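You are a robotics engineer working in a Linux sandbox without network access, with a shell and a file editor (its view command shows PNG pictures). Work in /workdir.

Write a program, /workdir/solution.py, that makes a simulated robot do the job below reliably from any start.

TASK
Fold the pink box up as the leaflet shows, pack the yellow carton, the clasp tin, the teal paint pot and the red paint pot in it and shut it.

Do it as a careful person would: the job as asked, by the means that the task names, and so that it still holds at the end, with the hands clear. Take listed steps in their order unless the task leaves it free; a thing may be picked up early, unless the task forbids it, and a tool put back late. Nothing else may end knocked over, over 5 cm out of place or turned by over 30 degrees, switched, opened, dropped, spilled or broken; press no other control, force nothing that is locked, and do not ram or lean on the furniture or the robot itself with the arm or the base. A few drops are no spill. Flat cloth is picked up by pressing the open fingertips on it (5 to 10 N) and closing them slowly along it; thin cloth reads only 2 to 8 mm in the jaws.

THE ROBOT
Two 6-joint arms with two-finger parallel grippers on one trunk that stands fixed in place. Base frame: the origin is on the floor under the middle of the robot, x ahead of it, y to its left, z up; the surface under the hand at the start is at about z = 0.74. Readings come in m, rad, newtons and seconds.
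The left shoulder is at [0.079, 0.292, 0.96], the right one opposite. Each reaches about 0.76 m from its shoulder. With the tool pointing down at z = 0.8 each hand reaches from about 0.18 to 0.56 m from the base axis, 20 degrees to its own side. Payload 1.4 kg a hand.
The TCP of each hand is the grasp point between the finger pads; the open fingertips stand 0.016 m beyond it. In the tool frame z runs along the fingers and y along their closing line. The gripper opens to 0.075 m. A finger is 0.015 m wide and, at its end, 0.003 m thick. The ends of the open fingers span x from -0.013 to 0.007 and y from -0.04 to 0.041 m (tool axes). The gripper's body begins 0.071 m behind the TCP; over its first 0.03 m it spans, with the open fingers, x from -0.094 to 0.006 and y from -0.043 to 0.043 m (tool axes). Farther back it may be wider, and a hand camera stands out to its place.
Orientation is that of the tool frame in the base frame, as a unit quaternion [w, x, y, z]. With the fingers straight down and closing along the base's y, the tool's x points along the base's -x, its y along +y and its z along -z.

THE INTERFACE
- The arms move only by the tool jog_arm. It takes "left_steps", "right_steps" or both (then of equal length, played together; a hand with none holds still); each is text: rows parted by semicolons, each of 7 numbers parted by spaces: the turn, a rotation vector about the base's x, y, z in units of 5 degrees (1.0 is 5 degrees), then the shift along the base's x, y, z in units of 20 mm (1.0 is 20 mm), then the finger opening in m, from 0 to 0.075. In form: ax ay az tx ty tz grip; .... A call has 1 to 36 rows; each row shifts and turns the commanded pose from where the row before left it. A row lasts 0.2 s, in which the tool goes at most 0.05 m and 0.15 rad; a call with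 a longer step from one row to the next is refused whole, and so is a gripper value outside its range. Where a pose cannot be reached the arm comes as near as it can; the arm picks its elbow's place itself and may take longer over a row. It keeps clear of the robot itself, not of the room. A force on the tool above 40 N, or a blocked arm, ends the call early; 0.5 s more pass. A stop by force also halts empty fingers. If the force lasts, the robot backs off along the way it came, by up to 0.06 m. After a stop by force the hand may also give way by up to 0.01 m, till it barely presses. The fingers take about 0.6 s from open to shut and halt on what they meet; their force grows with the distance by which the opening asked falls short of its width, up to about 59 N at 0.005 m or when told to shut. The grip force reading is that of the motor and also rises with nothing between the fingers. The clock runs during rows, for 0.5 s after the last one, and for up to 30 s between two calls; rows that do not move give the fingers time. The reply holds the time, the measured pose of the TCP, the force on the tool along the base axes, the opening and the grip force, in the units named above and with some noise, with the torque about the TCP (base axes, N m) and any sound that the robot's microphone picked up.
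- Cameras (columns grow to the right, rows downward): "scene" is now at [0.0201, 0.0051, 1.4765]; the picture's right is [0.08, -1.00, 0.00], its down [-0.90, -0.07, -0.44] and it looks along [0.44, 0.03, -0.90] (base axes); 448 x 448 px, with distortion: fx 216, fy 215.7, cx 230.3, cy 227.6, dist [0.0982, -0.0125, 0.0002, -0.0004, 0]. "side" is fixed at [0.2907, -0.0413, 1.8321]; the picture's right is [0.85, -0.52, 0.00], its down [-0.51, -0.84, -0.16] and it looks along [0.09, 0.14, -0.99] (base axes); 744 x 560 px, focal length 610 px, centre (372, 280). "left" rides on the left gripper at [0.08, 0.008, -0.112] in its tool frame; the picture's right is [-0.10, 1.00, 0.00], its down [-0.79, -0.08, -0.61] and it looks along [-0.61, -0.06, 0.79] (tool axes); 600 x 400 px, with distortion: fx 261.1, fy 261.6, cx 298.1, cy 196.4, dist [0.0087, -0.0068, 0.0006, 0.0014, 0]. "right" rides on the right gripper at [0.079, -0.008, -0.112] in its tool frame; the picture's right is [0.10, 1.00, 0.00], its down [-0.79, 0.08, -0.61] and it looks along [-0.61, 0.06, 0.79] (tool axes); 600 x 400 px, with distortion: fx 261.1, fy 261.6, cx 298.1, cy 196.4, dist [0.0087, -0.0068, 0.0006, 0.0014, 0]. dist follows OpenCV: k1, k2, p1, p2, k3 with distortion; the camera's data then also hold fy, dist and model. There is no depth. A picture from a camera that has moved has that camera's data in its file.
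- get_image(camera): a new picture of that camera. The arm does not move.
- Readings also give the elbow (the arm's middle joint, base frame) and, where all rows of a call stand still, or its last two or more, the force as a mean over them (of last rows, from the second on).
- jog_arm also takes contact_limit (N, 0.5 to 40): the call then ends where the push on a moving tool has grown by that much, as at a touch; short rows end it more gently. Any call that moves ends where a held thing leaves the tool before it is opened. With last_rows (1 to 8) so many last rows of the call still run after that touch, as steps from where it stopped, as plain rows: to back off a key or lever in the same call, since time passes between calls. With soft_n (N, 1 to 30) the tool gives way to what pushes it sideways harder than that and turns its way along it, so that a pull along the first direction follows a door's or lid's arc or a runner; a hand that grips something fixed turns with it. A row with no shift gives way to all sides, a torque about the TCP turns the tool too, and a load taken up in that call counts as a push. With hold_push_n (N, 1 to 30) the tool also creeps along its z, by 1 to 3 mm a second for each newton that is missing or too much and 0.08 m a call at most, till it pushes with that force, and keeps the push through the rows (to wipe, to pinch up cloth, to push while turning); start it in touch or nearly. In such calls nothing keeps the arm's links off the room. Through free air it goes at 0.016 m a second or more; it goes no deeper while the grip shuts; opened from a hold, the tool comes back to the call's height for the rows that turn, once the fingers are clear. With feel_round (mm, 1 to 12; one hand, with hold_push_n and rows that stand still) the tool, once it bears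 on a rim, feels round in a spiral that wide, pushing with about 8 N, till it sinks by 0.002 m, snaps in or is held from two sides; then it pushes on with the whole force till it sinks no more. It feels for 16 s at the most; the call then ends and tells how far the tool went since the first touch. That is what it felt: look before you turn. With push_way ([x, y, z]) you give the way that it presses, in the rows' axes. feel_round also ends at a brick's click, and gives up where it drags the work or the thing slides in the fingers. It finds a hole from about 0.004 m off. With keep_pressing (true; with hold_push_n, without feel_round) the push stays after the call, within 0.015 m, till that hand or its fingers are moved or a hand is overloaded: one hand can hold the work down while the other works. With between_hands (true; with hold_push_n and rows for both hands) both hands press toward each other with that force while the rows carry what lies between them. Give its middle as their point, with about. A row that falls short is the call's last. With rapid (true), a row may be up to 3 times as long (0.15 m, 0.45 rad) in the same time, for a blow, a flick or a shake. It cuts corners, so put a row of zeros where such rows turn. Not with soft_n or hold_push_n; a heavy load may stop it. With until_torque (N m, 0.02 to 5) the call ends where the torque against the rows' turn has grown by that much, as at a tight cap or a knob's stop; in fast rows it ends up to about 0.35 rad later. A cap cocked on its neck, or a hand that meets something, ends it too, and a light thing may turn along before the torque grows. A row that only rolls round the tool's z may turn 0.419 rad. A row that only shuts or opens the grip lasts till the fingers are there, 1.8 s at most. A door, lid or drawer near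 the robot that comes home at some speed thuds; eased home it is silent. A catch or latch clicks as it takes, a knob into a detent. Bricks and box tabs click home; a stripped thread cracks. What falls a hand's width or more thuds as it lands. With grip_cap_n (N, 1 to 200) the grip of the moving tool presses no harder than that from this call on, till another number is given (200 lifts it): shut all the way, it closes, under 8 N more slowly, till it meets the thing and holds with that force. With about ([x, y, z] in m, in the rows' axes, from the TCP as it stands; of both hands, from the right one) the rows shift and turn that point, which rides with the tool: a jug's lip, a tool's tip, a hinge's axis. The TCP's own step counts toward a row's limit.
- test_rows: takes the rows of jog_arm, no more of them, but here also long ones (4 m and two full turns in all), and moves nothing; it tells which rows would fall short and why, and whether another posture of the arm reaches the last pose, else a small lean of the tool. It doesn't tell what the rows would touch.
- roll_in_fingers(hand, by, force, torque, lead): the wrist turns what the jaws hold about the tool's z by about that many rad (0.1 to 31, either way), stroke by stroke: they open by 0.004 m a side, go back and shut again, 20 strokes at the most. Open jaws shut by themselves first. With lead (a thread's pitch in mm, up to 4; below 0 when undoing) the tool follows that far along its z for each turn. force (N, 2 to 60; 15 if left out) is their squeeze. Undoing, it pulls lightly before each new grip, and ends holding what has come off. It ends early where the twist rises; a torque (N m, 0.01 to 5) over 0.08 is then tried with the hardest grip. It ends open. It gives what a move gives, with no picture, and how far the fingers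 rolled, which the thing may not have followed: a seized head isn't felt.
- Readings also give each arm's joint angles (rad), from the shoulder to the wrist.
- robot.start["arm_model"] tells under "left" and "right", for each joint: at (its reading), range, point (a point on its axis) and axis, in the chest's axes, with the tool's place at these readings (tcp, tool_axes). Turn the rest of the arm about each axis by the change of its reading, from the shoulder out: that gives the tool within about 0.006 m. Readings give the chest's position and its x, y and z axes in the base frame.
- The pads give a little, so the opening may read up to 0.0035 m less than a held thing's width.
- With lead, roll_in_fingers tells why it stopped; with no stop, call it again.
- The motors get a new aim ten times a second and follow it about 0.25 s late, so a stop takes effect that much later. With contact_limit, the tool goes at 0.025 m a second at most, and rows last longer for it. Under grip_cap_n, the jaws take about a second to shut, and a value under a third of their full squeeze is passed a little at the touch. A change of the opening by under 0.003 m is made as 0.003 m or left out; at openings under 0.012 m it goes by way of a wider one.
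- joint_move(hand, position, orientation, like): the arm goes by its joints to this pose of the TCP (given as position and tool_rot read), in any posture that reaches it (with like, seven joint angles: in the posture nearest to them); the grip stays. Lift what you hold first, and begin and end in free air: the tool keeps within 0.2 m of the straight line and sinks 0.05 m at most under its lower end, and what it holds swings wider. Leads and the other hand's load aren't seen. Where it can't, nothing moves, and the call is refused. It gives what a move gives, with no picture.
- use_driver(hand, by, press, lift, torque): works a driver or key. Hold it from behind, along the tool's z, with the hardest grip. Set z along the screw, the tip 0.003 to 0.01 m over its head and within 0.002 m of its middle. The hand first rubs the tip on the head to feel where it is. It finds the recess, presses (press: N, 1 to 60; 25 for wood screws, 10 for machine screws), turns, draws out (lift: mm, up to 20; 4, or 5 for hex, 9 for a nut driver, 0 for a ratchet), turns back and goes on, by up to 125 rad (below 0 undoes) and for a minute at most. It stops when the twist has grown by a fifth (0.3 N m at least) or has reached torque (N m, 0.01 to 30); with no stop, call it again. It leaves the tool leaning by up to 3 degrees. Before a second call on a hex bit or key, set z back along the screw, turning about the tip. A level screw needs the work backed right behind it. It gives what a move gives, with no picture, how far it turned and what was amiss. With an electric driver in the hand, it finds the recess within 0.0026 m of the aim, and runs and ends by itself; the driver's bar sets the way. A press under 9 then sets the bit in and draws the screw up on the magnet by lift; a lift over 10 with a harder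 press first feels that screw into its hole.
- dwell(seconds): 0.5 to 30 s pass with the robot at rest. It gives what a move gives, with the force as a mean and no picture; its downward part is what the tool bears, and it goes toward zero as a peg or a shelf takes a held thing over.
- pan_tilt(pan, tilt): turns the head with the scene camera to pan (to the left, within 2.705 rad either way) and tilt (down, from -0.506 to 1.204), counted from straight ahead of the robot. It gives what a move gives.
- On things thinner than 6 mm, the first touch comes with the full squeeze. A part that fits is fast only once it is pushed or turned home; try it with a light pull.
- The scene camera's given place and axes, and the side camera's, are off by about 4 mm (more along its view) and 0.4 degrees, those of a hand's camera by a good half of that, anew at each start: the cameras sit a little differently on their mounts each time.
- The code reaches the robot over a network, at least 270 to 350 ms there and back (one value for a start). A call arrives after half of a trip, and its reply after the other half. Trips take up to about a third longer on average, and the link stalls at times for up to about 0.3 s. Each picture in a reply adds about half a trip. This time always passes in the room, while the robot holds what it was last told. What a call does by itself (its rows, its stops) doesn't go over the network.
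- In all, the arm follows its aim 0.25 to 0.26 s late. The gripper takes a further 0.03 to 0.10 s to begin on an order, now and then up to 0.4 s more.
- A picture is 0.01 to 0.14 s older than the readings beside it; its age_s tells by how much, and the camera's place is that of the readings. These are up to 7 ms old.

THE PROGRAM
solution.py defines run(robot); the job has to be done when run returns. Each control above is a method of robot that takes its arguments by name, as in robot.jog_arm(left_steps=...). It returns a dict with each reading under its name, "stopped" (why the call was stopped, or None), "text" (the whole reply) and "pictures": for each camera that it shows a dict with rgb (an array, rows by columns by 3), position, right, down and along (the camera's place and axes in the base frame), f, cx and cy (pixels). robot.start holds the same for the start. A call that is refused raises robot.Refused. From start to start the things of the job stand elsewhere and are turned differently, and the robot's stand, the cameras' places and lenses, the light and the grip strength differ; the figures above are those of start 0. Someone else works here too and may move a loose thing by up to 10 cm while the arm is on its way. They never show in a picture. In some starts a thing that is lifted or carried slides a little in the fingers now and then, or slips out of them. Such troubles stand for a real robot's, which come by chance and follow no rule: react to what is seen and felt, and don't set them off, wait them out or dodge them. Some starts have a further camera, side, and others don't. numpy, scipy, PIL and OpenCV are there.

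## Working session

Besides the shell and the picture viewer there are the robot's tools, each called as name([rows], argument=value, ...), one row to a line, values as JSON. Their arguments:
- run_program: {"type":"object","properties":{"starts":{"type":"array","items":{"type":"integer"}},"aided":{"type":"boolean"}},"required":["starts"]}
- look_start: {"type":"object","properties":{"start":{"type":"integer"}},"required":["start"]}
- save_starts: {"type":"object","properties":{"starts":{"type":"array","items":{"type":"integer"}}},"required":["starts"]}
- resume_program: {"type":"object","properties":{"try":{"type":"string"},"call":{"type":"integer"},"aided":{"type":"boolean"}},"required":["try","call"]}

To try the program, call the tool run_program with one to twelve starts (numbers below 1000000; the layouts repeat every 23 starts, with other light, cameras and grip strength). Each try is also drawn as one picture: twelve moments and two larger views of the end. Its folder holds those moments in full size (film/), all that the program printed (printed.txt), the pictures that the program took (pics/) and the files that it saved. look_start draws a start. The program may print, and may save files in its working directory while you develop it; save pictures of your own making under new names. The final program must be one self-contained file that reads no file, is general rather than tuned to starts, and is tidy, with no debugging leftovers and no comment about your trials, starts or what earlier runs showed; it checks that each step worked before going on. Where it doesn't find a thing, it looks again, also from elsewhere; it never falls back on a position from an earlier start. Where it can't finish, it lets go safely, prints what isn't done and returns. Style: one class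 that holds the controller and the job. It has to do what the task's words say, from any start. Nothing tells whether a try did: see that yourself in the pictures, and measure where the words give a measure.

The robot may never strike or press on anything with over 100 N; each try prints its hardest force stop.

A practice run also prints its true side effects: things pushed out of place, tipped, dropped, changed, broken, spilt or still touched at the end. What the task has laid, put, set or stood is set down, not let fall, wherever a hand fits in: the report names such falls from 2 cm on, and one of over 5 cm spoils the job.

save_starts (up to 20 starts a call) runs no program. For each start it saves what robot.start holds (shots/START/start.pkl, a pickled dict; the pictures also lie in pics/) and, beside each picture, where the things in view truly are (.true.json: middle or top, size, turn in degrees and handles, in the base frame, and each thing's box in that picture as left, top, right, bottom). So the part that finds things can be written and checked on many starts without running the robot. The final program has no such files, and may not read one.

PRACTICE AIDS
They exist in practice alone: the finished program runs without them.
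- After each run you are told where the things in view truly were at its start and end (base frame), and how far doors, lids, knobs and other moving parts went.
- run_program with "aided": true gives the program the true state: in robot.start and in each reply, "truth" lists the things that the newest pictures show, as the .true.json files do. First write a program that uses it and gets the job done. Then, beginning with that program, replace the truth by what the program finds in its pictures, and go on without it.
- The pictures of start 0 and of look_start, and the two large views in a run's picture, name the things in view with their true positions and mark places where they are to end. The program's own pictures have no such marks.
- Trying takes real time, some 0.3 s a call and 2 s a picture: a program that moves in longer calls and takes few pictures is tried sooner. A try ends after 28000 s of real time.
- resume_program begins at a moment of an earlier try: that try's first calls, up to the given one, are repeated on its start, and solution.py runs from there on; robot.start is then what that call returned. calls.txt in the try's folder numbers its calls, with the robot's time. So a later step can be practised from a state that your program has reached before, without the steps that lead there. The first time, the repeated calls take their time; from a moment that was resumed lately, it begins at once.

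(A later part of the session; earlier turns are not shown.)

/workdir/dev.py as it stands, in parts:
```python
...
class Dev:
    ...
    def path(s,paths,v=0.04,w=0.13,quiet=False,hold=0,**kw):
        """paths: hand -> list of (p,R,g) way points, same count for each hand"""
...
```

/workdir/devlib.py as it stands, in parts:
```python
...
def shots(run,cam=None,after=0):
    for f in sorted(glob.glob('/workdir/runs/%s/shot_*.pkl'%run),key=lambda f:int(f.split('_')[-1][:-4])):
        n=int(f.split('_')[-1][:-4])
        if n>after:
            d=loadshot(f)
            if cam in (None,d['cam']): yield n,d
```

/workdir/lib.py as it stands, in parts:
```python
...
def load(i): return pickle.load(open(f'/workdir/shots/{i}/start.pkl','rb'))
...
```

View /workdir/runs/097_start159/film.png

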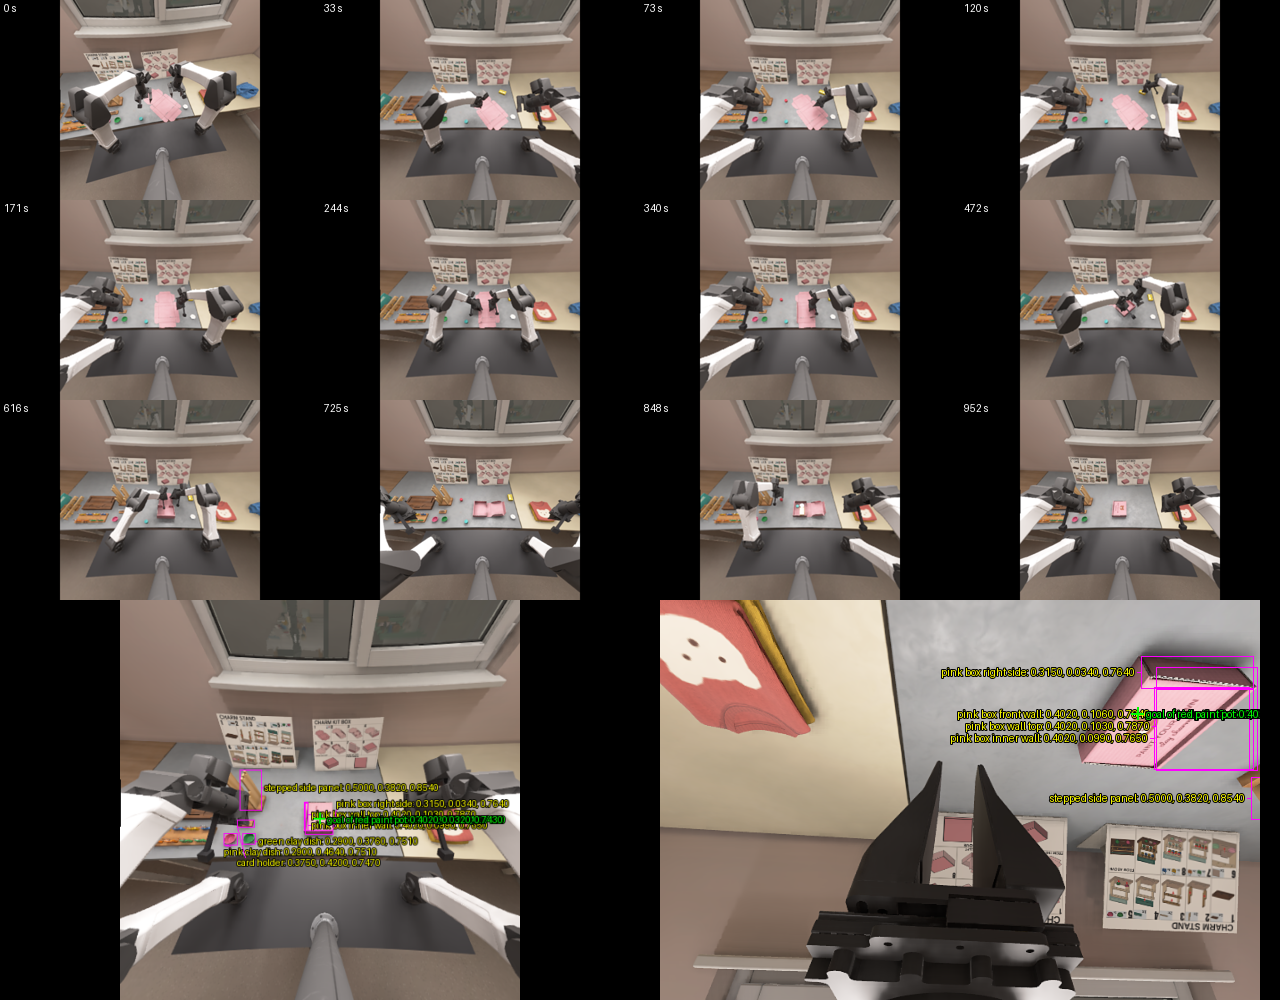

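View /workdir/runs/097_start162/film.png

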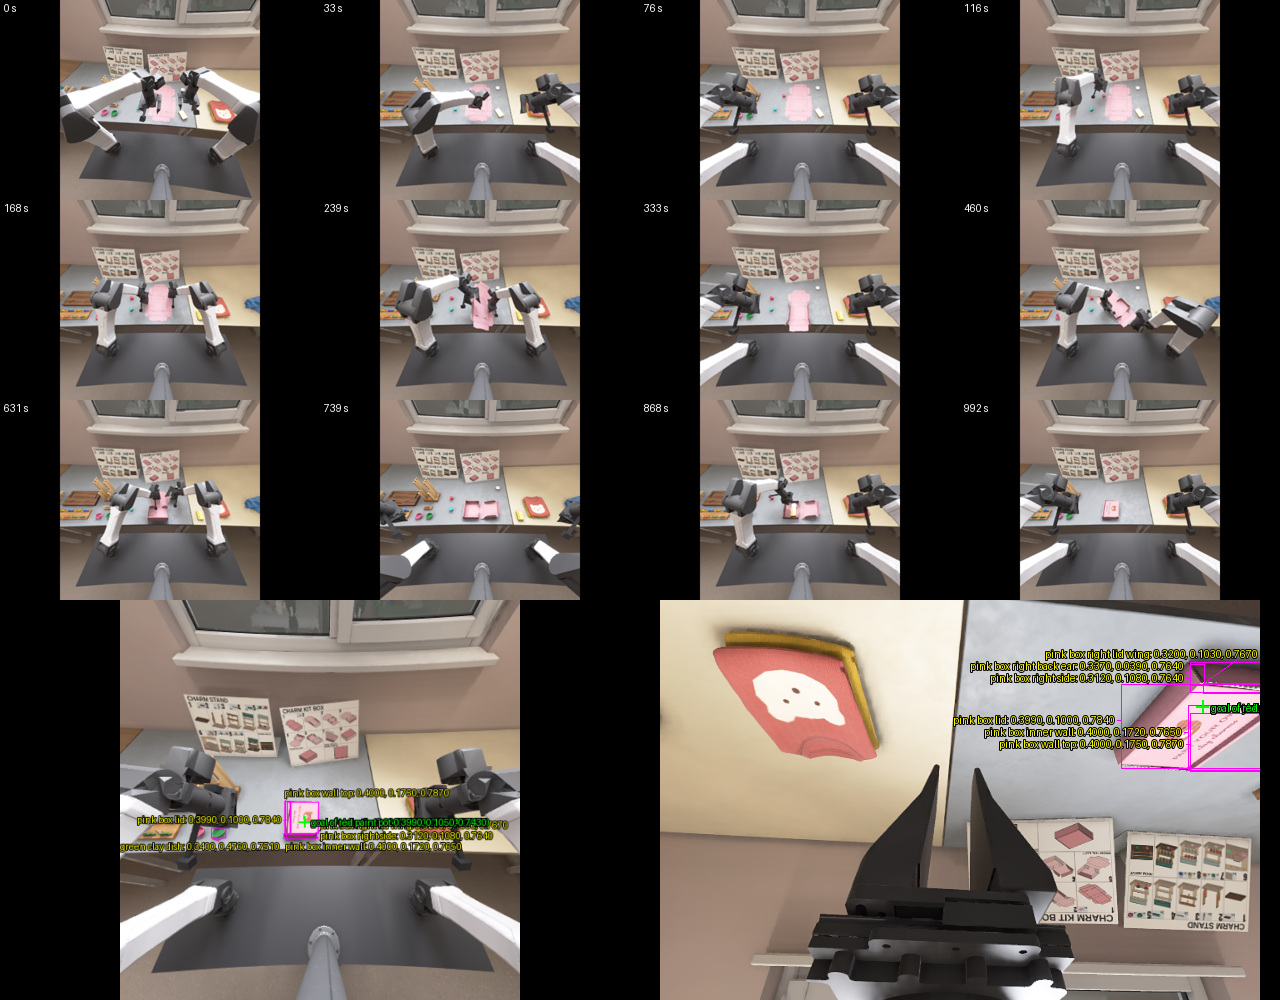

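```bash
cd /workdir; tail -30 runs/097_start159/printed.txt; echo ------; tail -30 runs/097_start162/printed.txt; grep -n -i "note\|truth" runs/097_start159/log.txt | tail -20
```

```text
survey#46 clear_the_way#76 lay_blank#94 fold_sides#146 fold_ears#201 fold_front#251 fold_wings#337 fold_flap#376 pack_all#464 close#496 t952
------
survey#48 clear_the_way#103 lay_blank#121 fold_sides#182 fold_ears#237 fold_front#283 fold_wings#368 fold_flap#402 pack_all#509 close#535 t992
29:   note seen red paint pot [508. 197.   0.] 0.82 2.55 T [509. 193.  75.]
32:   note seen red paint pot [508.  197.5   0. ] 0.83 0.5 T [509. 193.  75.]
43:   note seen yellow carton [ 643.  -253.5   62. ] 0.53 8.63 T [ 644. -253.   62.]
46:   note seen yellow carton [ 643.5 -253.    62. ] 0.77 0.71 T [ 644. -253.   62.]
375:   note seen yellow carton [ 560.  -329.5    0. ] 0.83 4.27 T [ 561. -333.    0.]
377:   note seen yellow carton [ 559.5 -332.     0. ] 0.82 2.55 T [ 561. -333.    0.]
391:   note seen clasp tin [ 312.5 -310.     0. ] 0.67 8.51 T [ 316. -311.   44.]
394:   note seen clasp tin [ 311.5 -309.5    0. ] 0.67 1.12 T [ 316. -311.   44.]
412:   note seen teal paint pot [259.  162.5   0. ] 0.79 3.04 T [ 260.  159. -152.]
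416:   note seen teal paint pot [260. 163.   0.] 0.8 1.12 T [ 260.  159. -152.]
433:   note seen red paint pot [520.5 254.    0. ] 0.81 3.16 T [521. 250.  90.]
437:   note seen red paint pot [520.  254.5   0. ] 0.82 0.71 T [521. 250.  90.]
452:   note showing 0.64 0.60 0.78 0.44
486:   note showing 0.38 0.41 0.23 0.20
```

```bash
cd /workdir; cat > /tmp/tr.py <<'E'
import pickle,sys,glob
for run in sys.argv[1:]:
    for f in sorted(glob.glob(f'runs/{run}/shot_*.pkl'))[-2:]:
        d=pickle.load(open(f,'rb'))
        tr=d.get('truth') if isinstance(d,dict) else None
        print(f, type(d), list(d.keys())[:8] if isinstance(d,dict) else '')
        if tr:
            for t in tr:
                n=t.get('name')
                if n in('pink box','yellow carton','clasp tin','teal paint pot','red paint pot') or 'base' in n or 'floor' in n: print('  ',n,{k:v for k,v in t.items() if k in('middle','top')})
E
python /tmp/tr.py 097_start159 097_start162; sed -n 440,490p runs/097_start159/log.txt | cut -c1-260
```

```text
#452 t859 bring<put<pack l tip [ 30.3 -25.5  80. ] err [-1.8  2.6  0.1] F [ 4 -3 -1] w33  | 401 24 1 y180 t0
#453 t860 settle<bring<put l tip [ 31.  -27.   79.4] err [-1.1  1.1 -0.5] F [-4  2  0] w33  | 401 24 1 y180 t0
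#454 t861 settle<bring<put l tip [ 32.3 -29.8  78.9] err [ 0.3 -1.7 -1. ] F [-5  3 -2] w33  | 401 24 1 y180 t0
#455 t862 settle<bring<put l tip [ 32.5 -28.2  79.9] err [ 0.4 -0.1 -0. ] F [ 1 -1 -3] w33  | 401 24 1 y180 t0
#456 t864 bring<put<pack l tip [ 32.5 -28.5  20.4] err [ 0.6 -0.4  0.4] F [ 1 -1  1] w33  | 401 24 1 y180 t0
#457 t865 bring<put<pack l tip [ 32.2 -28.3  15.4] err [ 0.2 -0.3  1.4] F [0 0 3] w33  | 401 24 1 y180 t0
#458 t866 release<put<pack l tip [ 32.2 -28.3  15.3] err [ 0.2 -0.3  1.3] F [0 0 2] w33  | 401 24 1 y180 t0
#459 t868 release<put<pack l tip [ 32.  -28.7  14.9] err [-0.  -0.6  0.9] F [ 3 -1  0] w43  | 401 24 1 y180 t0
#460 t869 release<put<pack l tip [ 31.  -30.4  83.7] err [-0.9 -2.3 -0.3] F [ 1  0 -4] w43  | 401 24 1 y180 t0
#461 t873 travel<park<look l tip [ 150.1 -251.4  262.3] err [ 0.5 -3.1 -2.6] F [-3  0  1] w43  | 401 24 1 y180 t0
#462 t876 travel<glance<look r tip [ 32.1  27.1 148.2] err [ 2.2  2.8 -1.5] F [ 6  6 -1] w0  | 401 24 1 y180 t0
   LOOK #463 share 0.89 [ 401.9   29.1 -180.6] err [   0.9    5.1 -360.6] 
   note showing 0.64 0.60 0.78 0.44
== MARK pack_all call 464 t878 LS=90 RS=89 LFE=90 RFE=90 LBE=86 RBE=85 FW=89 WT=81 IW=98 BW=14 | 401 24 1 y180 t0
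#465 t882 travel<park<swing_lid r tip [141.9 310.1 264.1] err [-1.1 -0.7 -0.9] F [-2 -1  1] w0  | 401 24 1 y180 t0
#466 t885 travel<press<swing_lid l tip [  0.2 -67.1  56.1] err [ 0.2 -1.1 -1.9] F [ 1 -1  3] w0 r tip [ -1.2 291.2   9.3] err [-1.3 -0.6 -0.5] F [ 2 -1  2] w0  | 401 24 1 y180 t0
#467 t886 settle<press<swing_lid l tip [  1.7 -66.4  56. ] err [ 1.7 -0.4 -2. ] F [-4 -1 -2] w0 r tip [ -0.6 291.4   9.3] err [-0.6 -0.3 -0.6] F [-2  1  0] w0  | 401 24 1 y180 t0
#468 t887 settle<press<swing_lid l tip [ -0.1 -65.9  57.4] err [-0.1  0.1 -0.6] F [ 0  0 -1] w0  | 401 24 1 y180 t0
#469 t889 press<swing_lid<close l tip [ -0.4 -66.4  45.3] err [-0.4 -0.3 -2.6] F [2 0 7] w0  | 401 24 1 y180 t0
#470 t896 swing_lid<close<attempt r tip [-0.8 12.4 80.5] err [-0.9 -0.9  2.1] F [4 2 1] w0 BW=90 LID=62 | 401 24 1 y180 t0
#471 t898 swing_lid<close<attempt r tip [ 2.5 47.6 49.7] err [ 2.3  5.9 -4. ] F [0 1 4] w75 LBE=90 RBE=90 LID=67 | 401 24 1 y180 t0
#472 t899 settle<swing_lid<close r tip [ 2.3 46.1 50.5] err [ 2.1  4.3 -3.2] F [4 4 1] w75  | 401 24 1 y180 t0
#473 t900 settle<swing_lid<close r tip [ 1.1 43.3 51.6] err [ 1.1  1.7 -2.2] F [-2  1 -1] w75  | 401 24 1 y180 t0
#474 t901 settle<swing_lid<close r tip [ 0.8 42.9 52.6] err [ 0.7  1.2 -1.2] F [ 2  3 -2] w75  | 401 24 1 y180 t0
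#475 t904 swing_lid<close<attempt l tip [   0.5 -115.3   87.5] err [ 0.5  0.7 -0.5] F [-2  0 -3] w0  | 402 26 1 y180 t0
#476 t906 tuck_flap<close<attempt l tip [  2.1 -50.  123.5] err [2.1 1.2 0.4] F [5 0 1] w30  | 402 26 1 y180 t0
#477 t907 settle<tuck_flap<close l tip [ -1.1 -50.7 124.1] err [-1.   0.5  1. ] F [5 0 0] w30  | 402 26 1 y180 t0
#478 t909 both<tuck_flap<close l tip [  0.8 -54.7  90.3] err [ 0.8 -0.6 -1.3] F [ 0 -3  3] w30 r tip [-1.6 37.7 56.8] err [-1.6 -3.7  2.8] F [-2 -1 -1] w75 LID=70 FL=79 | 403 30 1 y180 t0
#479 t910 both<tuck_flap<close l tip [ -0.1 -38.   85.1] err [-0.1  4.   1.6] F [ 1 -3  1] w30 r tip [-1.6 39.1 55.7] err [-1.6 -1.7  2.7] F [3 6 1] w75 BW=84 FL=119 | 403 31 1 y180 t0
#480 t912 settle<tuck_flap<close l tip [ -0.4 -39.3  85.2] err [-0.4  2.6  1.7] F [-2 -2  0] w30 r tip [-1.4 38.9 55.5] err [-1.2 -1.8  2.5] F [-4  3  1] w75  | 403 31 1 y180 t0
#481 t913 settle<tuck_flap<close l tip [ -0.2 -40.5  84.9] err [-0.2  1.4  1.5] F [-1 -2 -1] w30 r tip [-1.5 38.3 54.5] err [-1.5 -2.4  1.6] F [3 5 5] w75 FL=116 | 403 31 1 y180 t0
#482 t914 settle<tuck_flap<close l tip [ -0.2 -41.6  84.2] err [-0.2  0.4  0.8] F [-2 -2 -1] w30 r tip [-1.3 38.7 54.1] err [-1.3 -2.   1.1] F [-3  1  3] w75 FL=114 | 403 31 1 y180 t0
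#483 t916 both<tuck_flap<close l tip [  0.5 -47.5  64.9] err [0.4 0.6 2.7] F [ 4 -2  3] w30 r tip [-1.  32.3 50.6] err [-0.9 -5.2  2.6] F [3 5 3] w75 BW=88 LID=77 FL=117 | 403 33 1 y-180 t0
#484 t917 settle<tuck_flap<close l tip [  0.6 -47.6  61.6] err [ 0.5  0.5 -0.6] F [-4 -3 -2] w30 LID=79 | 403 33 1 y-180 t0
#485 t920 tuck_flap<close<attempt r tip [-0.2 33.7 39.1] err [-0.1 -2.  -2.5] F [1 1 4] w75 l tip [  0.5 -89.5  70.1] err [ 0.5 -6.1 -5.6] F [-1  0 -3] w30 LID=91 FL=88 | 402 34 1 y180 t0
#486 t922 travel<press<tuck_flap l tip [  2.  -44.2  57. ] err [ 2.   0.7 -0.7] F [0 0 2] w0  | 402 34 1 y180 t0
#487 t923 settle<press<tuck_flap l tip [  0.1 -43.9  56.4] err [ 0.1  1.1 -1.3] F [ 4 -1  1] w0  | 402 34 1 y180 t0
#488 t924 settle<press<tuck_flap l tip [  0.7 -45.   56. ] err [ 0.7 -0.  -1.6] F [ 2 -1  0] w0  | 402 34 1 y180 t0
#489 t925 settle<press<tuck_flap l tip [  0.5 -44.6  57.8] err [0.5 0.4 0.2] F [-1  0 -2] w0  | 402 34 1 y180 t0
#490 t926 press<tuck_flap<close l tip [  0.4 -51.   41.1] err [ 0.4 -5.6 -6.3] F [1 1 2] w0 RBE=93 BW=90 LID=93 | 402 34 1 y180 t0
#491 t928 tuck_flap<close<attempt r tip [-0.4 53.9 99.5] err [-0.4 -1.7 -2.2] F [-1 -2 -2] w75  | 402 34 1 y180 t0
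#492 t930 let_go<tuck_flap<close l tip [ -1.1 -48.8 108.3] err [-1.1 -3.8  0.7] F [ 1  0 -2] w0 RBE=89 BW=87 FL=85 | 402 34 1 y180 t0
#493 t933 travel<park<look l tip [ 150.  -245.9  264.5] err [ 1.   3.3 -0.4] F [-1  1  2] w0  | 402 34 1 y180 t0
#494 t936 travel<glance<look SLACKr=-0.18 r tip [ 29.2  -5.7 149.6] err [-0.7  0.1  0. ] F [-5 -5  2] w0  | 402 34 1 y180 t0
   LOOK #495 share 0.85 [ 404.1   40.2 -180.2] err [   2.1    6.2 -360.2] BW 84/87 LID 94/95
   LOOK #495 share 0.85 [ 404.2   40.3 -180.2] err [   2.2    6.3 -360.2] BW 84/87 LID 95/95
   note showing 0.38 0.41 0.23 0.20
== MARK close call 496 t940 RS=90 RFE=90 RBE=89 FW=89 WT=82 IW=97 BW=87 LID=95 RW=100 FL=85 | 402 34 1 y180 t0
#497 t941 release<withdraw l tip [ 150.6 -235.8  264.3] err [0. 0. 0.] F [-2  1  2] w0  | 402 34 1 y180 t0
#498 t942 release<withdraw l tip [ 150.6 -236.2  264.6] err [ 0.1 -0.3  0.2] F [-2  0  1] w20  | 402 34 1 y180 t0
#499 t943 release<withdraw SLACKl=0.04 l tip [ 152.8 -239.6  331.6] err [ 2.2 -3.7 -2.7] F [ 2  0 -3] w20  | 402 34 1 y180 t0Traceback (most recent call last):
  File "/tmp/tr.py", line 4, in <module>
    d=pickle.load(open(f,'rb'))
ModuleNotFoundError: No module named 'box'
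```

```bash
cd /workdir; grep -n "def loadshot" -A22 devlib.py; grep -n "def shots" -A12 devlib.py; cat stub.py
```

```text
95:def loadshot(f):
96-    d=pickle.load(open(f,'rb')); d['pic']['smooth']=cv2.GaussianBlur(d['pic']['rgb'].astype(np.float32),(0,0),0.7); return d
97-def bare():
98-    b=Dev.__new__(Dev); b.place=np.zeros(3); b.folds=dict.fromkeys(PANELS,0.0); b.rims=b.borders(); b.things={}; return b
99-def sheet(ims,cols=3,out='/workdir/v/m.png',scale=1):
100-    ims=[cv2.resize(i,(600,int(i.shape[0]*600/i.shape[1]))) if i.shape[1]!=600 else i for i in ims]; h=max(i.shape[0] for i in ims)
101-    ims=[np.pad(i,((0,h-i.shape[0]),(0,0),(0,0))) for i in ims]; ims+=[ims[0]*0]*(-len(ims)%cols)
102-    im=np.vstack([np.hstack(ims[i:i+cols]) for i in range(0,len(ims),cols)])
103-    Image.fromarray(cv2.resize(im,None,fx=scale,fy=scale,interpolation=cv2.INTER_AREA)).save(out)
104-def relocate(d,name,hand,to):
105-    """dev only: move an item by truth"""
106-    t=d.robot.T[name]; p=np.array(t['centre'])*1e3-ORIGIN; h=t['size'][2]*1e3; w=t['size'][1]*1e3
107-    base=np.array([60,300*SIDE[hand],0]); rad=unit(flat(p-base)); pitch=np.clip((np.linalg.norm(flat(p-base))-440)/5,0,38)
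108-    out=about(EZ,t['yaw'])@EY if 'carton' in name else np.cross(EZ,rad)
109-    R=d.stance(hand,out,0,pitch); a=d.tip_at(flat(p,5),R,min(75,w+24))
110-    if pitch>5: a=a._replace(tcp=flat(p,max(h/2,17)))
111-    d.travel({hand:a._replace(tcp=a.tcp+30*EZ)}); d.settle(hand,within=2); d.go(hand,a,speed=80)
112-    g=a._replace(grip=0); d.go(hand,g,grip_cap_n=15); w2=d.opening(hand)
113-    to=flat(to,a.tcp[2]); b=g._replace(tcp=to+1*EZ,axes=d.stance(hand,EY,0,pitch))
114-    d.travel({hand:b._replace(tcp=to+12*EZ)},over=80); d.go(hand,b,speed=40); d.go(hand,b._replace(grip=min(75,w+20)),grip_cap_n=200); d.let_go(hand)
115-    print(name,'w %.1f'%w2,'->',d.robot.T[name]['centre'],d.robot.T[name]['tilt'])
116-def lk(d,hand,u,v,folds,**k):
117-    n=d.look(hand,u,v,folds,**k); print('look',n,d.place,{AB[k]:round(d.folds[k]) for k in folds},'T:',d.tr())
154:def shots(run,cam=None,after=0):
155-    for f in sorted(glob.glob('/workdir/runs/%s/shot_*.pkl'%run),key=lambda f:int(f.split('_')[-1][:-4])):
156-        n=int(f.split('_')[-1][:-4])
157-        if n>after:
158-            d=loadshot(f)
159-            if cam in (None,d['cam']): yield n,d
import sys; sys.path.insert(0,'/workdir')
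from devlib import *
def run(robot):
    play(robot)
```

```bash
cd /workdir; cat > /tmp/tr.py <<'E'
import sys; sys.path.insert(0,'/workdir')
from devlib import *
for run in sys.argv[1:]:
    for n,d in list(shots(run))[-2:]:
        print(run,n,[k for k in d])
        T=d.get('T') or d.get('truth')
        for k,t in T.items():
            if k in('pink box','yellow carton','clasp tin','teal paint pot','red paint pot') or 'floor' in k: print('   ',k,t.get('centre'),t.get('tilt'))
E
python /tmp/tr.py 097_start159 097_start162
```

```text
097_start159 463 ['pic', 'place', 'folds', 'T', 'fresh', 'cam', 'aim']
    pink box [0.401, 0.024, 0.741] 0
    yellow carton [0.374, 0.005, 0.756] 0
    clasp tin [0.445, 0.006, 0.754] 0
    teal paint pot [0.432, 0.056, 0.759] 0
    red paint pot [0.37, 0.057, 0.759] 0
097_start159 495 ['pic', 'place', 'folds', 'T', 'fresh', 'cam', 'aim']
    pink box [0.402, 0.034, 0.741] 0
    yellow carton [0.375, 0.015, 0.756] 0
    clasp tin [0.446, 0.016, 0.754] 0
    teal paint pot [0.432, 0.067, 0.759] 0
    red paint pot [0.371, 0.068, 0.759] 0
097_start162 508 ['pic', 'place', 'folds', 'T', 'fresh', 'cam', 'aim']
    pink box [0.398, 0.102, 0.741] 0
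    yellow carton [0.376, 0.083, 0.756] 0
    clasp tin [0.444, 0.081, 0.754] 0
    teal paint pot [0.436, 0.132, 0.759] 0
    red paint pot [0.37, 0.134, 0.759] 0
097_start162 534 ['pic', 'place', 'folds', 'T', 'fresh', 'cam', 'aim']
    pink box [0.399, 0.107, 0.741] 0
    yellow carton [0.377, 0.088, 0.756] 0
    clasp tin [0.444, 0.085, 0.754] 0
    teal paint pot [0.437, 0.136, 0.759] 0
    red paint pot [0.371, 0.139, 0.759] 0
```

```bash
cd /workdir; cat build.py; python build.py /tmp/s.py; wc /tmp/s.py; awk 'length>125' /tmp/s.py | wc -l; python -m pyflakes /tmp/s.py 2>&1 | head; sed -n 1,330p /tmp/s.py
```

```text
"""builds the single-file solution"""
import glob,re,sys
s=''.join(open(f).read() for f in sorted(glob.glob('/workdir/src/*.py')))
s=re.sub(r'\n *self\.note\(.*\)(?=\n)','',s)
s=re.sub(r'\n *self\.scores = .*(?=\n)','',s)
s=re.sub(r'\n\n    def note\(self, \*words\):\n        pass','',s)
s=s.rstrip('\n')+'\n\n\ndef run(robot):\n    BoxPacker(robot).work()\n'
assert 'note' not in s and 'self.scores' not in s
compile(s,'solution.py','exec')
open(sys.argv[1] if len(sys.argv)>1 else '/workdir/solution.py','w').write(s)
print(len(s.splitlines()),'lines, longest',max(map(len,s.splitlines())))
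1775 lines, longest 125
 1775 11591 95848 /tmp/s.py
0
python3.13: No module named pyflakes
"""Folds the pink mailer box, packs the four things of the kit into it and shuts it.

Lengths are in mm, angles of the card in degrees, joint angles in rad. The world frame is the
robot's base frame lifted to the table top. The box has a frame of its own in the middle of its
floor: u runs across it, v towards the lid.
"""
import itertools
import re
from collections import namedtuple
from contextlib import suppress
from functools import partial

import cv2
import numpy as np
from scipy import ndimage
from scipy.optimize import least_squares
from scipy.spatial.transform import Rotation

EX, EY, EZ = np.eye(3)
ORIGIN = 740.0 * EZ
SIDE = {"left": 1, "right": -1}
OTHER = {"left": "right", "right": "left"}

# The arms.
JOINT_RANGE = np.array([[-2.58, 2.58], [-1.536, 2.059], [0.035, 3.054],
                        [-1.536, 1.536], [0.035, 3.107], [-2.059, 2.059]])
JOINT_STIFFNESS = 1e3 * np.array([320, 350, 350, 17, 16.5, 10])
JOINT_FRICTION = 1e-3 * np.array([0.7, 1.5, 1.5, 4.5, 4.5, 5.0])
UPPER_ARM, FOREARM, WRIST, ELBOW_KINK = 264.0, 252.24, 74.0, 0.24017
WRIST_TO_TCP = np.array([44.0, 0.0, 166.3])
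# How far the fingers reach beyond the TCP, and where their pads hold a thing (tool axes).
FINGER_END, PADS = 16.0, (-3, 0, 7)
# What a hand is to do: where its TCP is to be, its tool axes, its opening and the force that it is to exert.
Aim = namedtuple("Aim", "tcp axes grip force")
# A jog row, with the aim, the commanded pose and the joints' last directions that it leaves, and the aims to come.
Row = namedtuple("Row", "text aim pose heading rest")
# Spread of an arm's errors: joint zeros, place of the shoulder, place and turn of its camera.
ARM_SPREAD = np.array([.015, .015, .015, .07, .04, .04, 25, 10, 10, 2, 2, 2, .005, .005, .005])

# Corners of a gripper from the middle of its fingertips: x, y outside the finger, z (tool axes).
GRIPPER = np.array([(7, 3, 0), (-13, 3, 0), (6, 12, -28), (-40, 12, -28), (6, 33, -62), (-94, 33, -80),
                    (6, 38, -114), (-94, 38, -120), (82, -10, -128), (114, -10, -148)])
TRUNK_FRONT, TRUNK_TOP, SHOULDER_RADIUS = 157.0, 124.0, 75.0

# The things to pack: the hand that takes each, its size, the sums of log red, green and blue by which it
# stands out from the table, whether its top is white, how far its shape alone counts from near, how clearly
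# it has to show in the box, its place and heading there, and how far beside that place it comes down.
# The lid's wings need the room along the side walls.
Thing = namedtuple("Thing", "hand length width height tints white shape faint slot beside")
THINGS = {
    "yellow carton": Thing("right", 85, 48, 26, [(3, 3, -3)], False, 0.6, 0.32, (27, 20, 0), 0),
    "clasp tin": Thing("right", 50, 50, 22, [(3, 3, 3)], True, 1.0, 0.42, (-41, 20, 0), -6),
    "teal paint pot": Thing("left", 34, 34, 32, [(-4, 4, 0), (-4, -2, 6)], False, 0.5, 0.4, (-32, -29, -90), 0),
    "red paint pot": Thing("left", 34, 34, 32, [(4, -4, 0), (6, 10, -16)], False, 0.5, 0.27, (32, -29, -90), 0),
}
PACKING_PITCHES = (16, 24, 32)
ALL_PITCHES = (-24, -16, -8, 0, 8, 16, 24, 32, 41, 50)

# The map of the table, and how far out the trunk hides the table from the head.
CELL, MAP_LOW, MAP_HIGH, HIDDEN = 4.0, (150, -620), (860, 620), 200.0

# The blank: each panel with its parent, a point of its crease, the way out from it, its corners.
CARD = 2.5
Panel = namedtuple("Panel", "parent crease out corners")


def across(near_width, near, far_width, far):
    """Corners of a panel that lies across the middle line of the blank."""
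    return [(-near_width, near), (near_width, near), (far_width, far), (-far_width, far)]


PANELS = {
    "floor": Panel(None, (0, 0), (0, 1), across(86.5, -71.5, 86.5, 71.5)),
    "front wall": Panel("floor", (0, -71.5), (0, -1), across(87.5, -71.5, 87.5, -116.6)),
    "wall top": Panel("front wall", (0, -116.6), (0, -1), across(84, -116.6, 84, -123.4)),
    "inner wall": Panel("wall top", (0, -123.4), (0, -1), across(84, -123.4, 81.5, -167)),
    "back wall": Panel("floor", (0, 71.5), (0, 1), across(87.5, 71.5, 87.5, 116.6)),
    "lid": Panel("back wall", (0, 116.6), (0, 1), across(82, 116.6, 82, 250)),
    "flap": Panel("lid", (0, 250), (0, 1), across(77, 250, 66, 288)),
}
for _name, _parent, _crease, _out, _corners in [
        ("side", "floor", (86.5, 0), (1, 0), [(86.5, -68.2), (132, -68.2), (132, 68.2), (86.5, 68.2)]),
        ("front ear", "{} side", (110, -68.2), (0, -1),
         [(89.5, -68.2), (130, -68.2), (130, -106), (120, -127), (89.5, -127)]),
        ("back ear", "{} side", (110, 68.2), (0, 1),
         [(89.5, 68.2), (130, 68.2), (130, 101), (120, 121.5), (89.5, 121.5)]),
        ("wing", "lid", (82, 183), (1, 0),
         [(82, 123.5), (94, 127.5), (104, 138), (119.5, 165), (119.5, 229), (82, 244.4)]),
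        ("tab", "inner wall", (48, -167), (0, -1), [(31, -167), (64.5, -167), (64, -170), (31.5, -170)])]:
    for _hand, _side in SIDE.items():
        _flip = np.array([-_side, 1])
        PANELS[f"{_hand} {_name}"] = Panel(_parent.format(_hand), _crease * _flip, _out * _flip, _corners * _flip)

SIDES_UP = {f"{hand} {name}": angle for hand in SIDE for name, angle in (("side", 90), ("front ear", 90), ("back ear", 88))}
TRAY = {**SIDES_UP, "front wall": 90, "wall top": 81, "inner wall": 99}
SPRUNG = {"front wall": 48, "wall top": 54, "inner wall": 55}
# The angles to which panels that nothing holds spring back at least.
SPRINGS_BACK = {"side": 88, "front ear": 84, "flap": 64}
SHUT, AJAR = {"back wall": 88, "lid": 93, "flap": 86}, {"back wall": 45, "lid": 42, "flap": 55}

# Where the box stands for each part of the work (x, y from the lane, turn), how far it is folded when
# it gets there, and the room that the hands need beside it (from and to in u, from and to in v).
Station = namedtuple("Station", "place folds room")
STATIONS = {
    "sides": Station((372, 0, -90), {}, (-215, 215, -5, 90)),
    "front": Station((417, 0, -48), SIDES_UP, (-60, 25, -250, 0)),
    "wings": Station((350, 0, -90), TRAY, (-220, 220, 180, 270)),
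    "lid": Station((400, 60, -180), TRAY, (-80, 5, 0, 390)),
}
PIVOT = 60.0
# Points near the blank's rim by which it is drawn over the table.
HOLDS = [(0, -140), (0, 266)] + [(side * u, v) for side in (1, -1) for u, v in
                                 ((108, -95), (108, 0), (108, 92), (98, 195), (55, -140), (45, 266), (50, 0), (50, 150))]


class Stuck(Exception):
    """The job cannot go on."""


def turn(vector):
    """Rotation matrix of a rotation vector."""
    return cv2.Rodrigues(np.asarray(vector, float))[0]


def turn_of(matrix):
    """Rotation vector of a rotation matrix."""
    return Rotation.from_matrix(matrix).as_rotvec()


def about(axis, degrees):
    return turn(np.asarray(axis) * np.radians(degrees))


def unit(vectors):
    return vectors / np.maximum(np.linalg.norm(vectors, axis=-1, keepdims=True), 1e-9)


def flat(point, z=0.0):
    """The point over or under the given one at height z."""
    return np.array([point[0], point[1], z], float)


def polar(degrees):
    return np.array([np.cos(np.radians(degrees)), np.sin(np.radians(degrees))])


def wrap(degrees, period=360):
    return (degrees + period / 2) % period - period / 2


class BoxPacker:
    """Drives both arms, reads the cameras and does the job."""

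    def __init__(self, robot):
        self.robot = robot
        self.reading = robot.start
        self.skew = {hand: np.zeros(15) for hand in SIDE}
        self.mount, self.sent, self.aim, self.lead, self.heading = {}, {}, {}, {}, {}
        for hand in SIDE:
            self.sync(hand)
            tcp, axes = self.sent[hand]
            eye, view = self.read_place(robot.start["pictures"][hand])
            self.mount[hand] = axes.T @ (eye - tcp), axes.T @ view
        self.place = np.zeros(3)
        self.folds = dict.fromkeys(PANELS, 0.0)
        self.rims = self.borders()
        self.things, self.packed, self.last = {}, {}, {}
        self.misses, self.hindered = {name: [] for name in THINGS}, []
        self.table, self.lane, self.clicks = None, 0.0, 0
        self.glare = dict.fromkeys(SIDE, 0.0)

    # ------------------------------------------------------------------ kinematics

    @staticmethod
    def forward(hand, q):
        """TCP, tool axes and Jacobian of an ideal arm at these joint angles."""
        side = SIDE[hand]
        radial = flat(polar(np.degrees(-side * q[0])))
        level = np.array([-radial[1], radial[0], 0])
        base = np.array([60.0, 300 * side, 220])
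        shoulder = base + 20 * radial
        slopes = q[1], q[1] + q[2] - ELBOW_KINK, q[1] + q[2] + q[3]
        upper, lower, last = (radial * np.sin(a) + EZ * np.cos(a) for a in slopes)
        elbow = shoulder + UPPER_ARM * upper
        cuff = elbow + FOREARM * lower
        wrist = cuff + WRIST * last
        pivot = np.cross(last, level)
        z = last * np.sin(q[4]) - side * level * np.cos(q[4])
        x = -turn(-side * z * q[5]) @ pivot
        axes = np.column_stack([x, np.cross(z, x), z])
        tcp = wrist + axes @ WRIST_TO_TCP
        joints = np.array([-side * EZ, level, level, level, side * pivot, -side * z])
        arms = tcp - np.array([base, shoulder, elbow, cuff, wrist, wrist])
        return tcp, axes, np.hstack([np.cross(joints, arms), joints]).T

    @staticmethod
    def inverse(hand, tcp, axes):
        """Joint angles of an ideal arm for this pose; the elbow is nearly straight where it is too far."""
        side = SIDE[hand]
        wrist = tcp - axes @ WRIST_TO_TCP - (60, 300 * side, 220)
        radial = unit(flat(wrist))
        level = np.array([-radial[1], radial[0], 0])
        z = axes[:, 2]
        pitch = np.arctan2(z @ radial, -z[2])
        out, up = wrist @ radial - 20 - WRIST * np.sin(pitch), wrist[2] + WRIST * np.cos(pitch)
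        bend = np.arccos(np.clip((out ** 2 + up ** 2 - UPPER_ARM ** 2 - FOREARM ** 2)
                                 / (2 * UPPER_ARM * FOREARM), -1, 0.985))
        lift = np.arctan2(out, up) - np.arctan2(FOREARM * np.sin(bend), UPPER_ARM + FOREARM * np.cos(bend))
        pivot = radial * np.cos(pitch) + EZ * np.sin(pitch)
        roll = np.arctan2(np.cross(pivot, axes[:, 0]) @ z, -pivot @ axes[:, 0])
        return np.array([-side * np.arctan2(radial[1], radial[0]), lift, bend + ELBOW_KINK,
                         np.pi - pitch - lift - bend - ELBOW_KINK,
                         np.pi / 2 + side * np.arcsin(z @ level), side * roll])

    def angles(self, hand):
        """The joint angles as they are read."""
        tcp = 1e3 * np.array(self.reading[hand + "_position"]) - ORIGIN
        axes = Rotation.from_quat(np.roll(self.reading[hand + "_tool_rot"], -1)).as_matrix()
        return self.inverse(hand, tcp, axes)

    def true_pose(self, hand, q=None, skew=None):
        """Where the tool truly is at these readings (the present ones by default)."""
        skew = self.skew[hand] if skew is None else skew
        tcp, axes, _ = self.forward(hand, (self.angles(hand) if q is None else q) + skew[:6])
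        return tcp + skew[6:9], axes

    def joints(self, hand, aim):
        """The readings at which the tool truly is at its aim."""
        return self.inverse(hand, aim.tcp - self.skew[hand][6:9], aim.axes) - self.skew[hand][:6]

    def slack(self, hand, aim):
        """How far the arm is from its joint limits and from full stretch at this aim (rad)."""
        q = self.joints(hand, aim)
        return min(*(q - JOINT_RANGE[:, 0]), *(JOINT_RANGE[:, 1] - q), (q[2] - ELBOW_KINK - 0.25) / 2)

    # ------------------------------------------------------------------ moving

    @staticmethod
    def stance(hand, out, tilt=0.0, pitch=0.0):
        """Tool axes with the jaws closing along `out`.

        The hand leans towards `out` by `tilt` and towards its camera by `pitch`. The camera is on
        the robot's side or on the hand's own.
        """
        camera = np.cross(EZ, out)
        camera = camera * np.sign(camera @ (-1, 0.7 * SIDE[hand], 0))
        upright = np.column_stack([camera, np.cross(camera, EZ), -EZ])
        return about(np.cross(EZ, out), tilt) @ about(np.cross(EZ, camera), pitch) @ upright

    @staticmethod
    def tip_at(point, axes, grip=0.0, finger=None, force=(0, 0, 0)):
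        """The aim that puts a fingertip at a point: the one on the side `finger`, else their middle."""
        shift = 0 if finger is None else np.sign(axes[:, 1] @ finger) * grip / 2
        return Aim(point - axes @ (0, shift, FINGER_END), axes, grip, np.array(force, float))

    def tip(self, hand, finger=None):
        """Where that fingertip is now."""
        tcp, axes = self.true_pose(hand)
        return tcp - self.tip_at(np.zeros(3), axes, self.opening(hand), finger).tcp

    def opening(self, hand):
        return 1e3 * self.reading[hand + "_gripper_width"]

    def sync(self, hand):
        """Takes the measured pose for the commanded one."""
        self.sent[hand] = self.forward(hand, self.angles(hand))[:2]
        grip = self.aim[hand].grip if hand in self.aim else min(75.0, self.opening(hand))
        self.aim[hand] = Aim(*self.true_pose(hand), grip, np.zeros(3))
        self.lead[hand], self.heading[hand] = np.zeros(6), np.zeros(6)

    def rows(self, hand, aims, speed):
        """The jog rows along straight lines through the aims, made up for the give and friction of the joints."""
        rows, start, (tcp, axes), heading = [], self.aim[hand], self.sent[hand], self.heading[hand]
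        before = self.joints(hand, start)
        for index, end in enumerate(aims):
            swing = turn_of(end.axes @ start.axes.T)
            count = max(1, int(np.ceil(max(np.linalg.norm(end.tcp - start.tcp) / (0.2 * speed),
                                           np.linalg.norm(swing) / 0.14))))
            for part in np.arange(1, count + 1) / count:
                aim = Aim(start.tcp + part * (end.tcp - start.tcp), turn(part * swing) @ start.axes,
                          start.grip + part * (end.grip - start.grip), start.force + part * (end.force - start.force))
                q = self.joints(hand, aim)
                heading, before = np.clip(heading + (q - before) / 0.002, -1, 1), q
                load = np.r_[aim.force, np.cross(FINGER_END * aim.axes[:, 2], aim.force)] @ self.forward(hand, q)[2]
                q = q + self.lead[hand] + JOINT_FRICTION * heading + load / JOINT_STIFFNESS
                next_tcp, next_axes, _ = self.forward(hand, np.clip(q, *(JOINT_RANGE + (0.02, -0.02)).T))
                step = np.r_[np.degrees(turn_of(next_axes @ axes.T)) / 5, (next_tcp - tcp) / 20]
                split = int(max(np.linalg.norm(step[:3]) / 1.7, np.linalg.norm(step[3:]) / 2.45)) + 1
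                text = " ".join(f"{x:.4f}" for x in (*step / split, aim.grip / 1e3))
                tcp, axes = next_tcp, next_axes
                rows += [Row(text, aim, (tcp, axes), heading, aims[index:])] * split
            start = end
        return rows

    def move(self, paths, speed=200.0, laden=False, **options):
        """Takes each hand in `paths` through its aims; tells whether they got there unhindered.

        Card that springs out of the fingers ends a call, too. Unless the hand is `laden`, it goes on then.
        """
        rows = {hand: self.rows(hand, aims, speed) for hand, aims in paths.items()}
        length = max(map(len, rows.values()))
        for own in rows.values():
            own += [own[-1]._replace(text=f"0 0 0 0 0 0 {own[-1].aim.grip / 1e3:.4f}")] * (length - len(own))
        for first in range(0, length, 36):
            steps = {hand + "_steps": ";".join(row.text for row in own[first:first + 36]) for hand, own in rows.items()}
            self.reading = self.robot.jog_arm(**steps, **options)
            self.clicks += self.reading["text"].count("click")
            ended = re.search(r"(?:stopped in|out of reach.*?) row (\d+)", self.reading["text"])
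            last = {hand: own[:first + (int(ended[1]) if ended else 36)][-1] for hand, own in rows.items()}
            for hand, row in last.items():
                _, self.aim[hand], self.sent[hand], self.heading[hand], _ = row
            if self.reading["stopped"]:
                onward = "left the tool" in self.reading["text"] and not laden
                rest = {hand: [aim] for hand, aim in self.aim.items() if hand not in paths and aim.force.any()}
                rest.update({hand: row.rest for hand, row in last.items() if onward})
                for hand in SIDE:
                    self.sync(hand)
                return bool(rest) and self.move(rest, speed, **options) and onward
            if ended:
                return False
        return True

    def go(self, hand, *aims, **options):
        return self.move({hand: aims}, **options)

    def shifted(self, hand, shift, **changes):
        """The hand's present aim, shifted and without force."""
        aim = self.aim[hand]
        return aim._replace(**{"tcp": aim.tcp + shift, "force": np.zeros(3), **changes})
```

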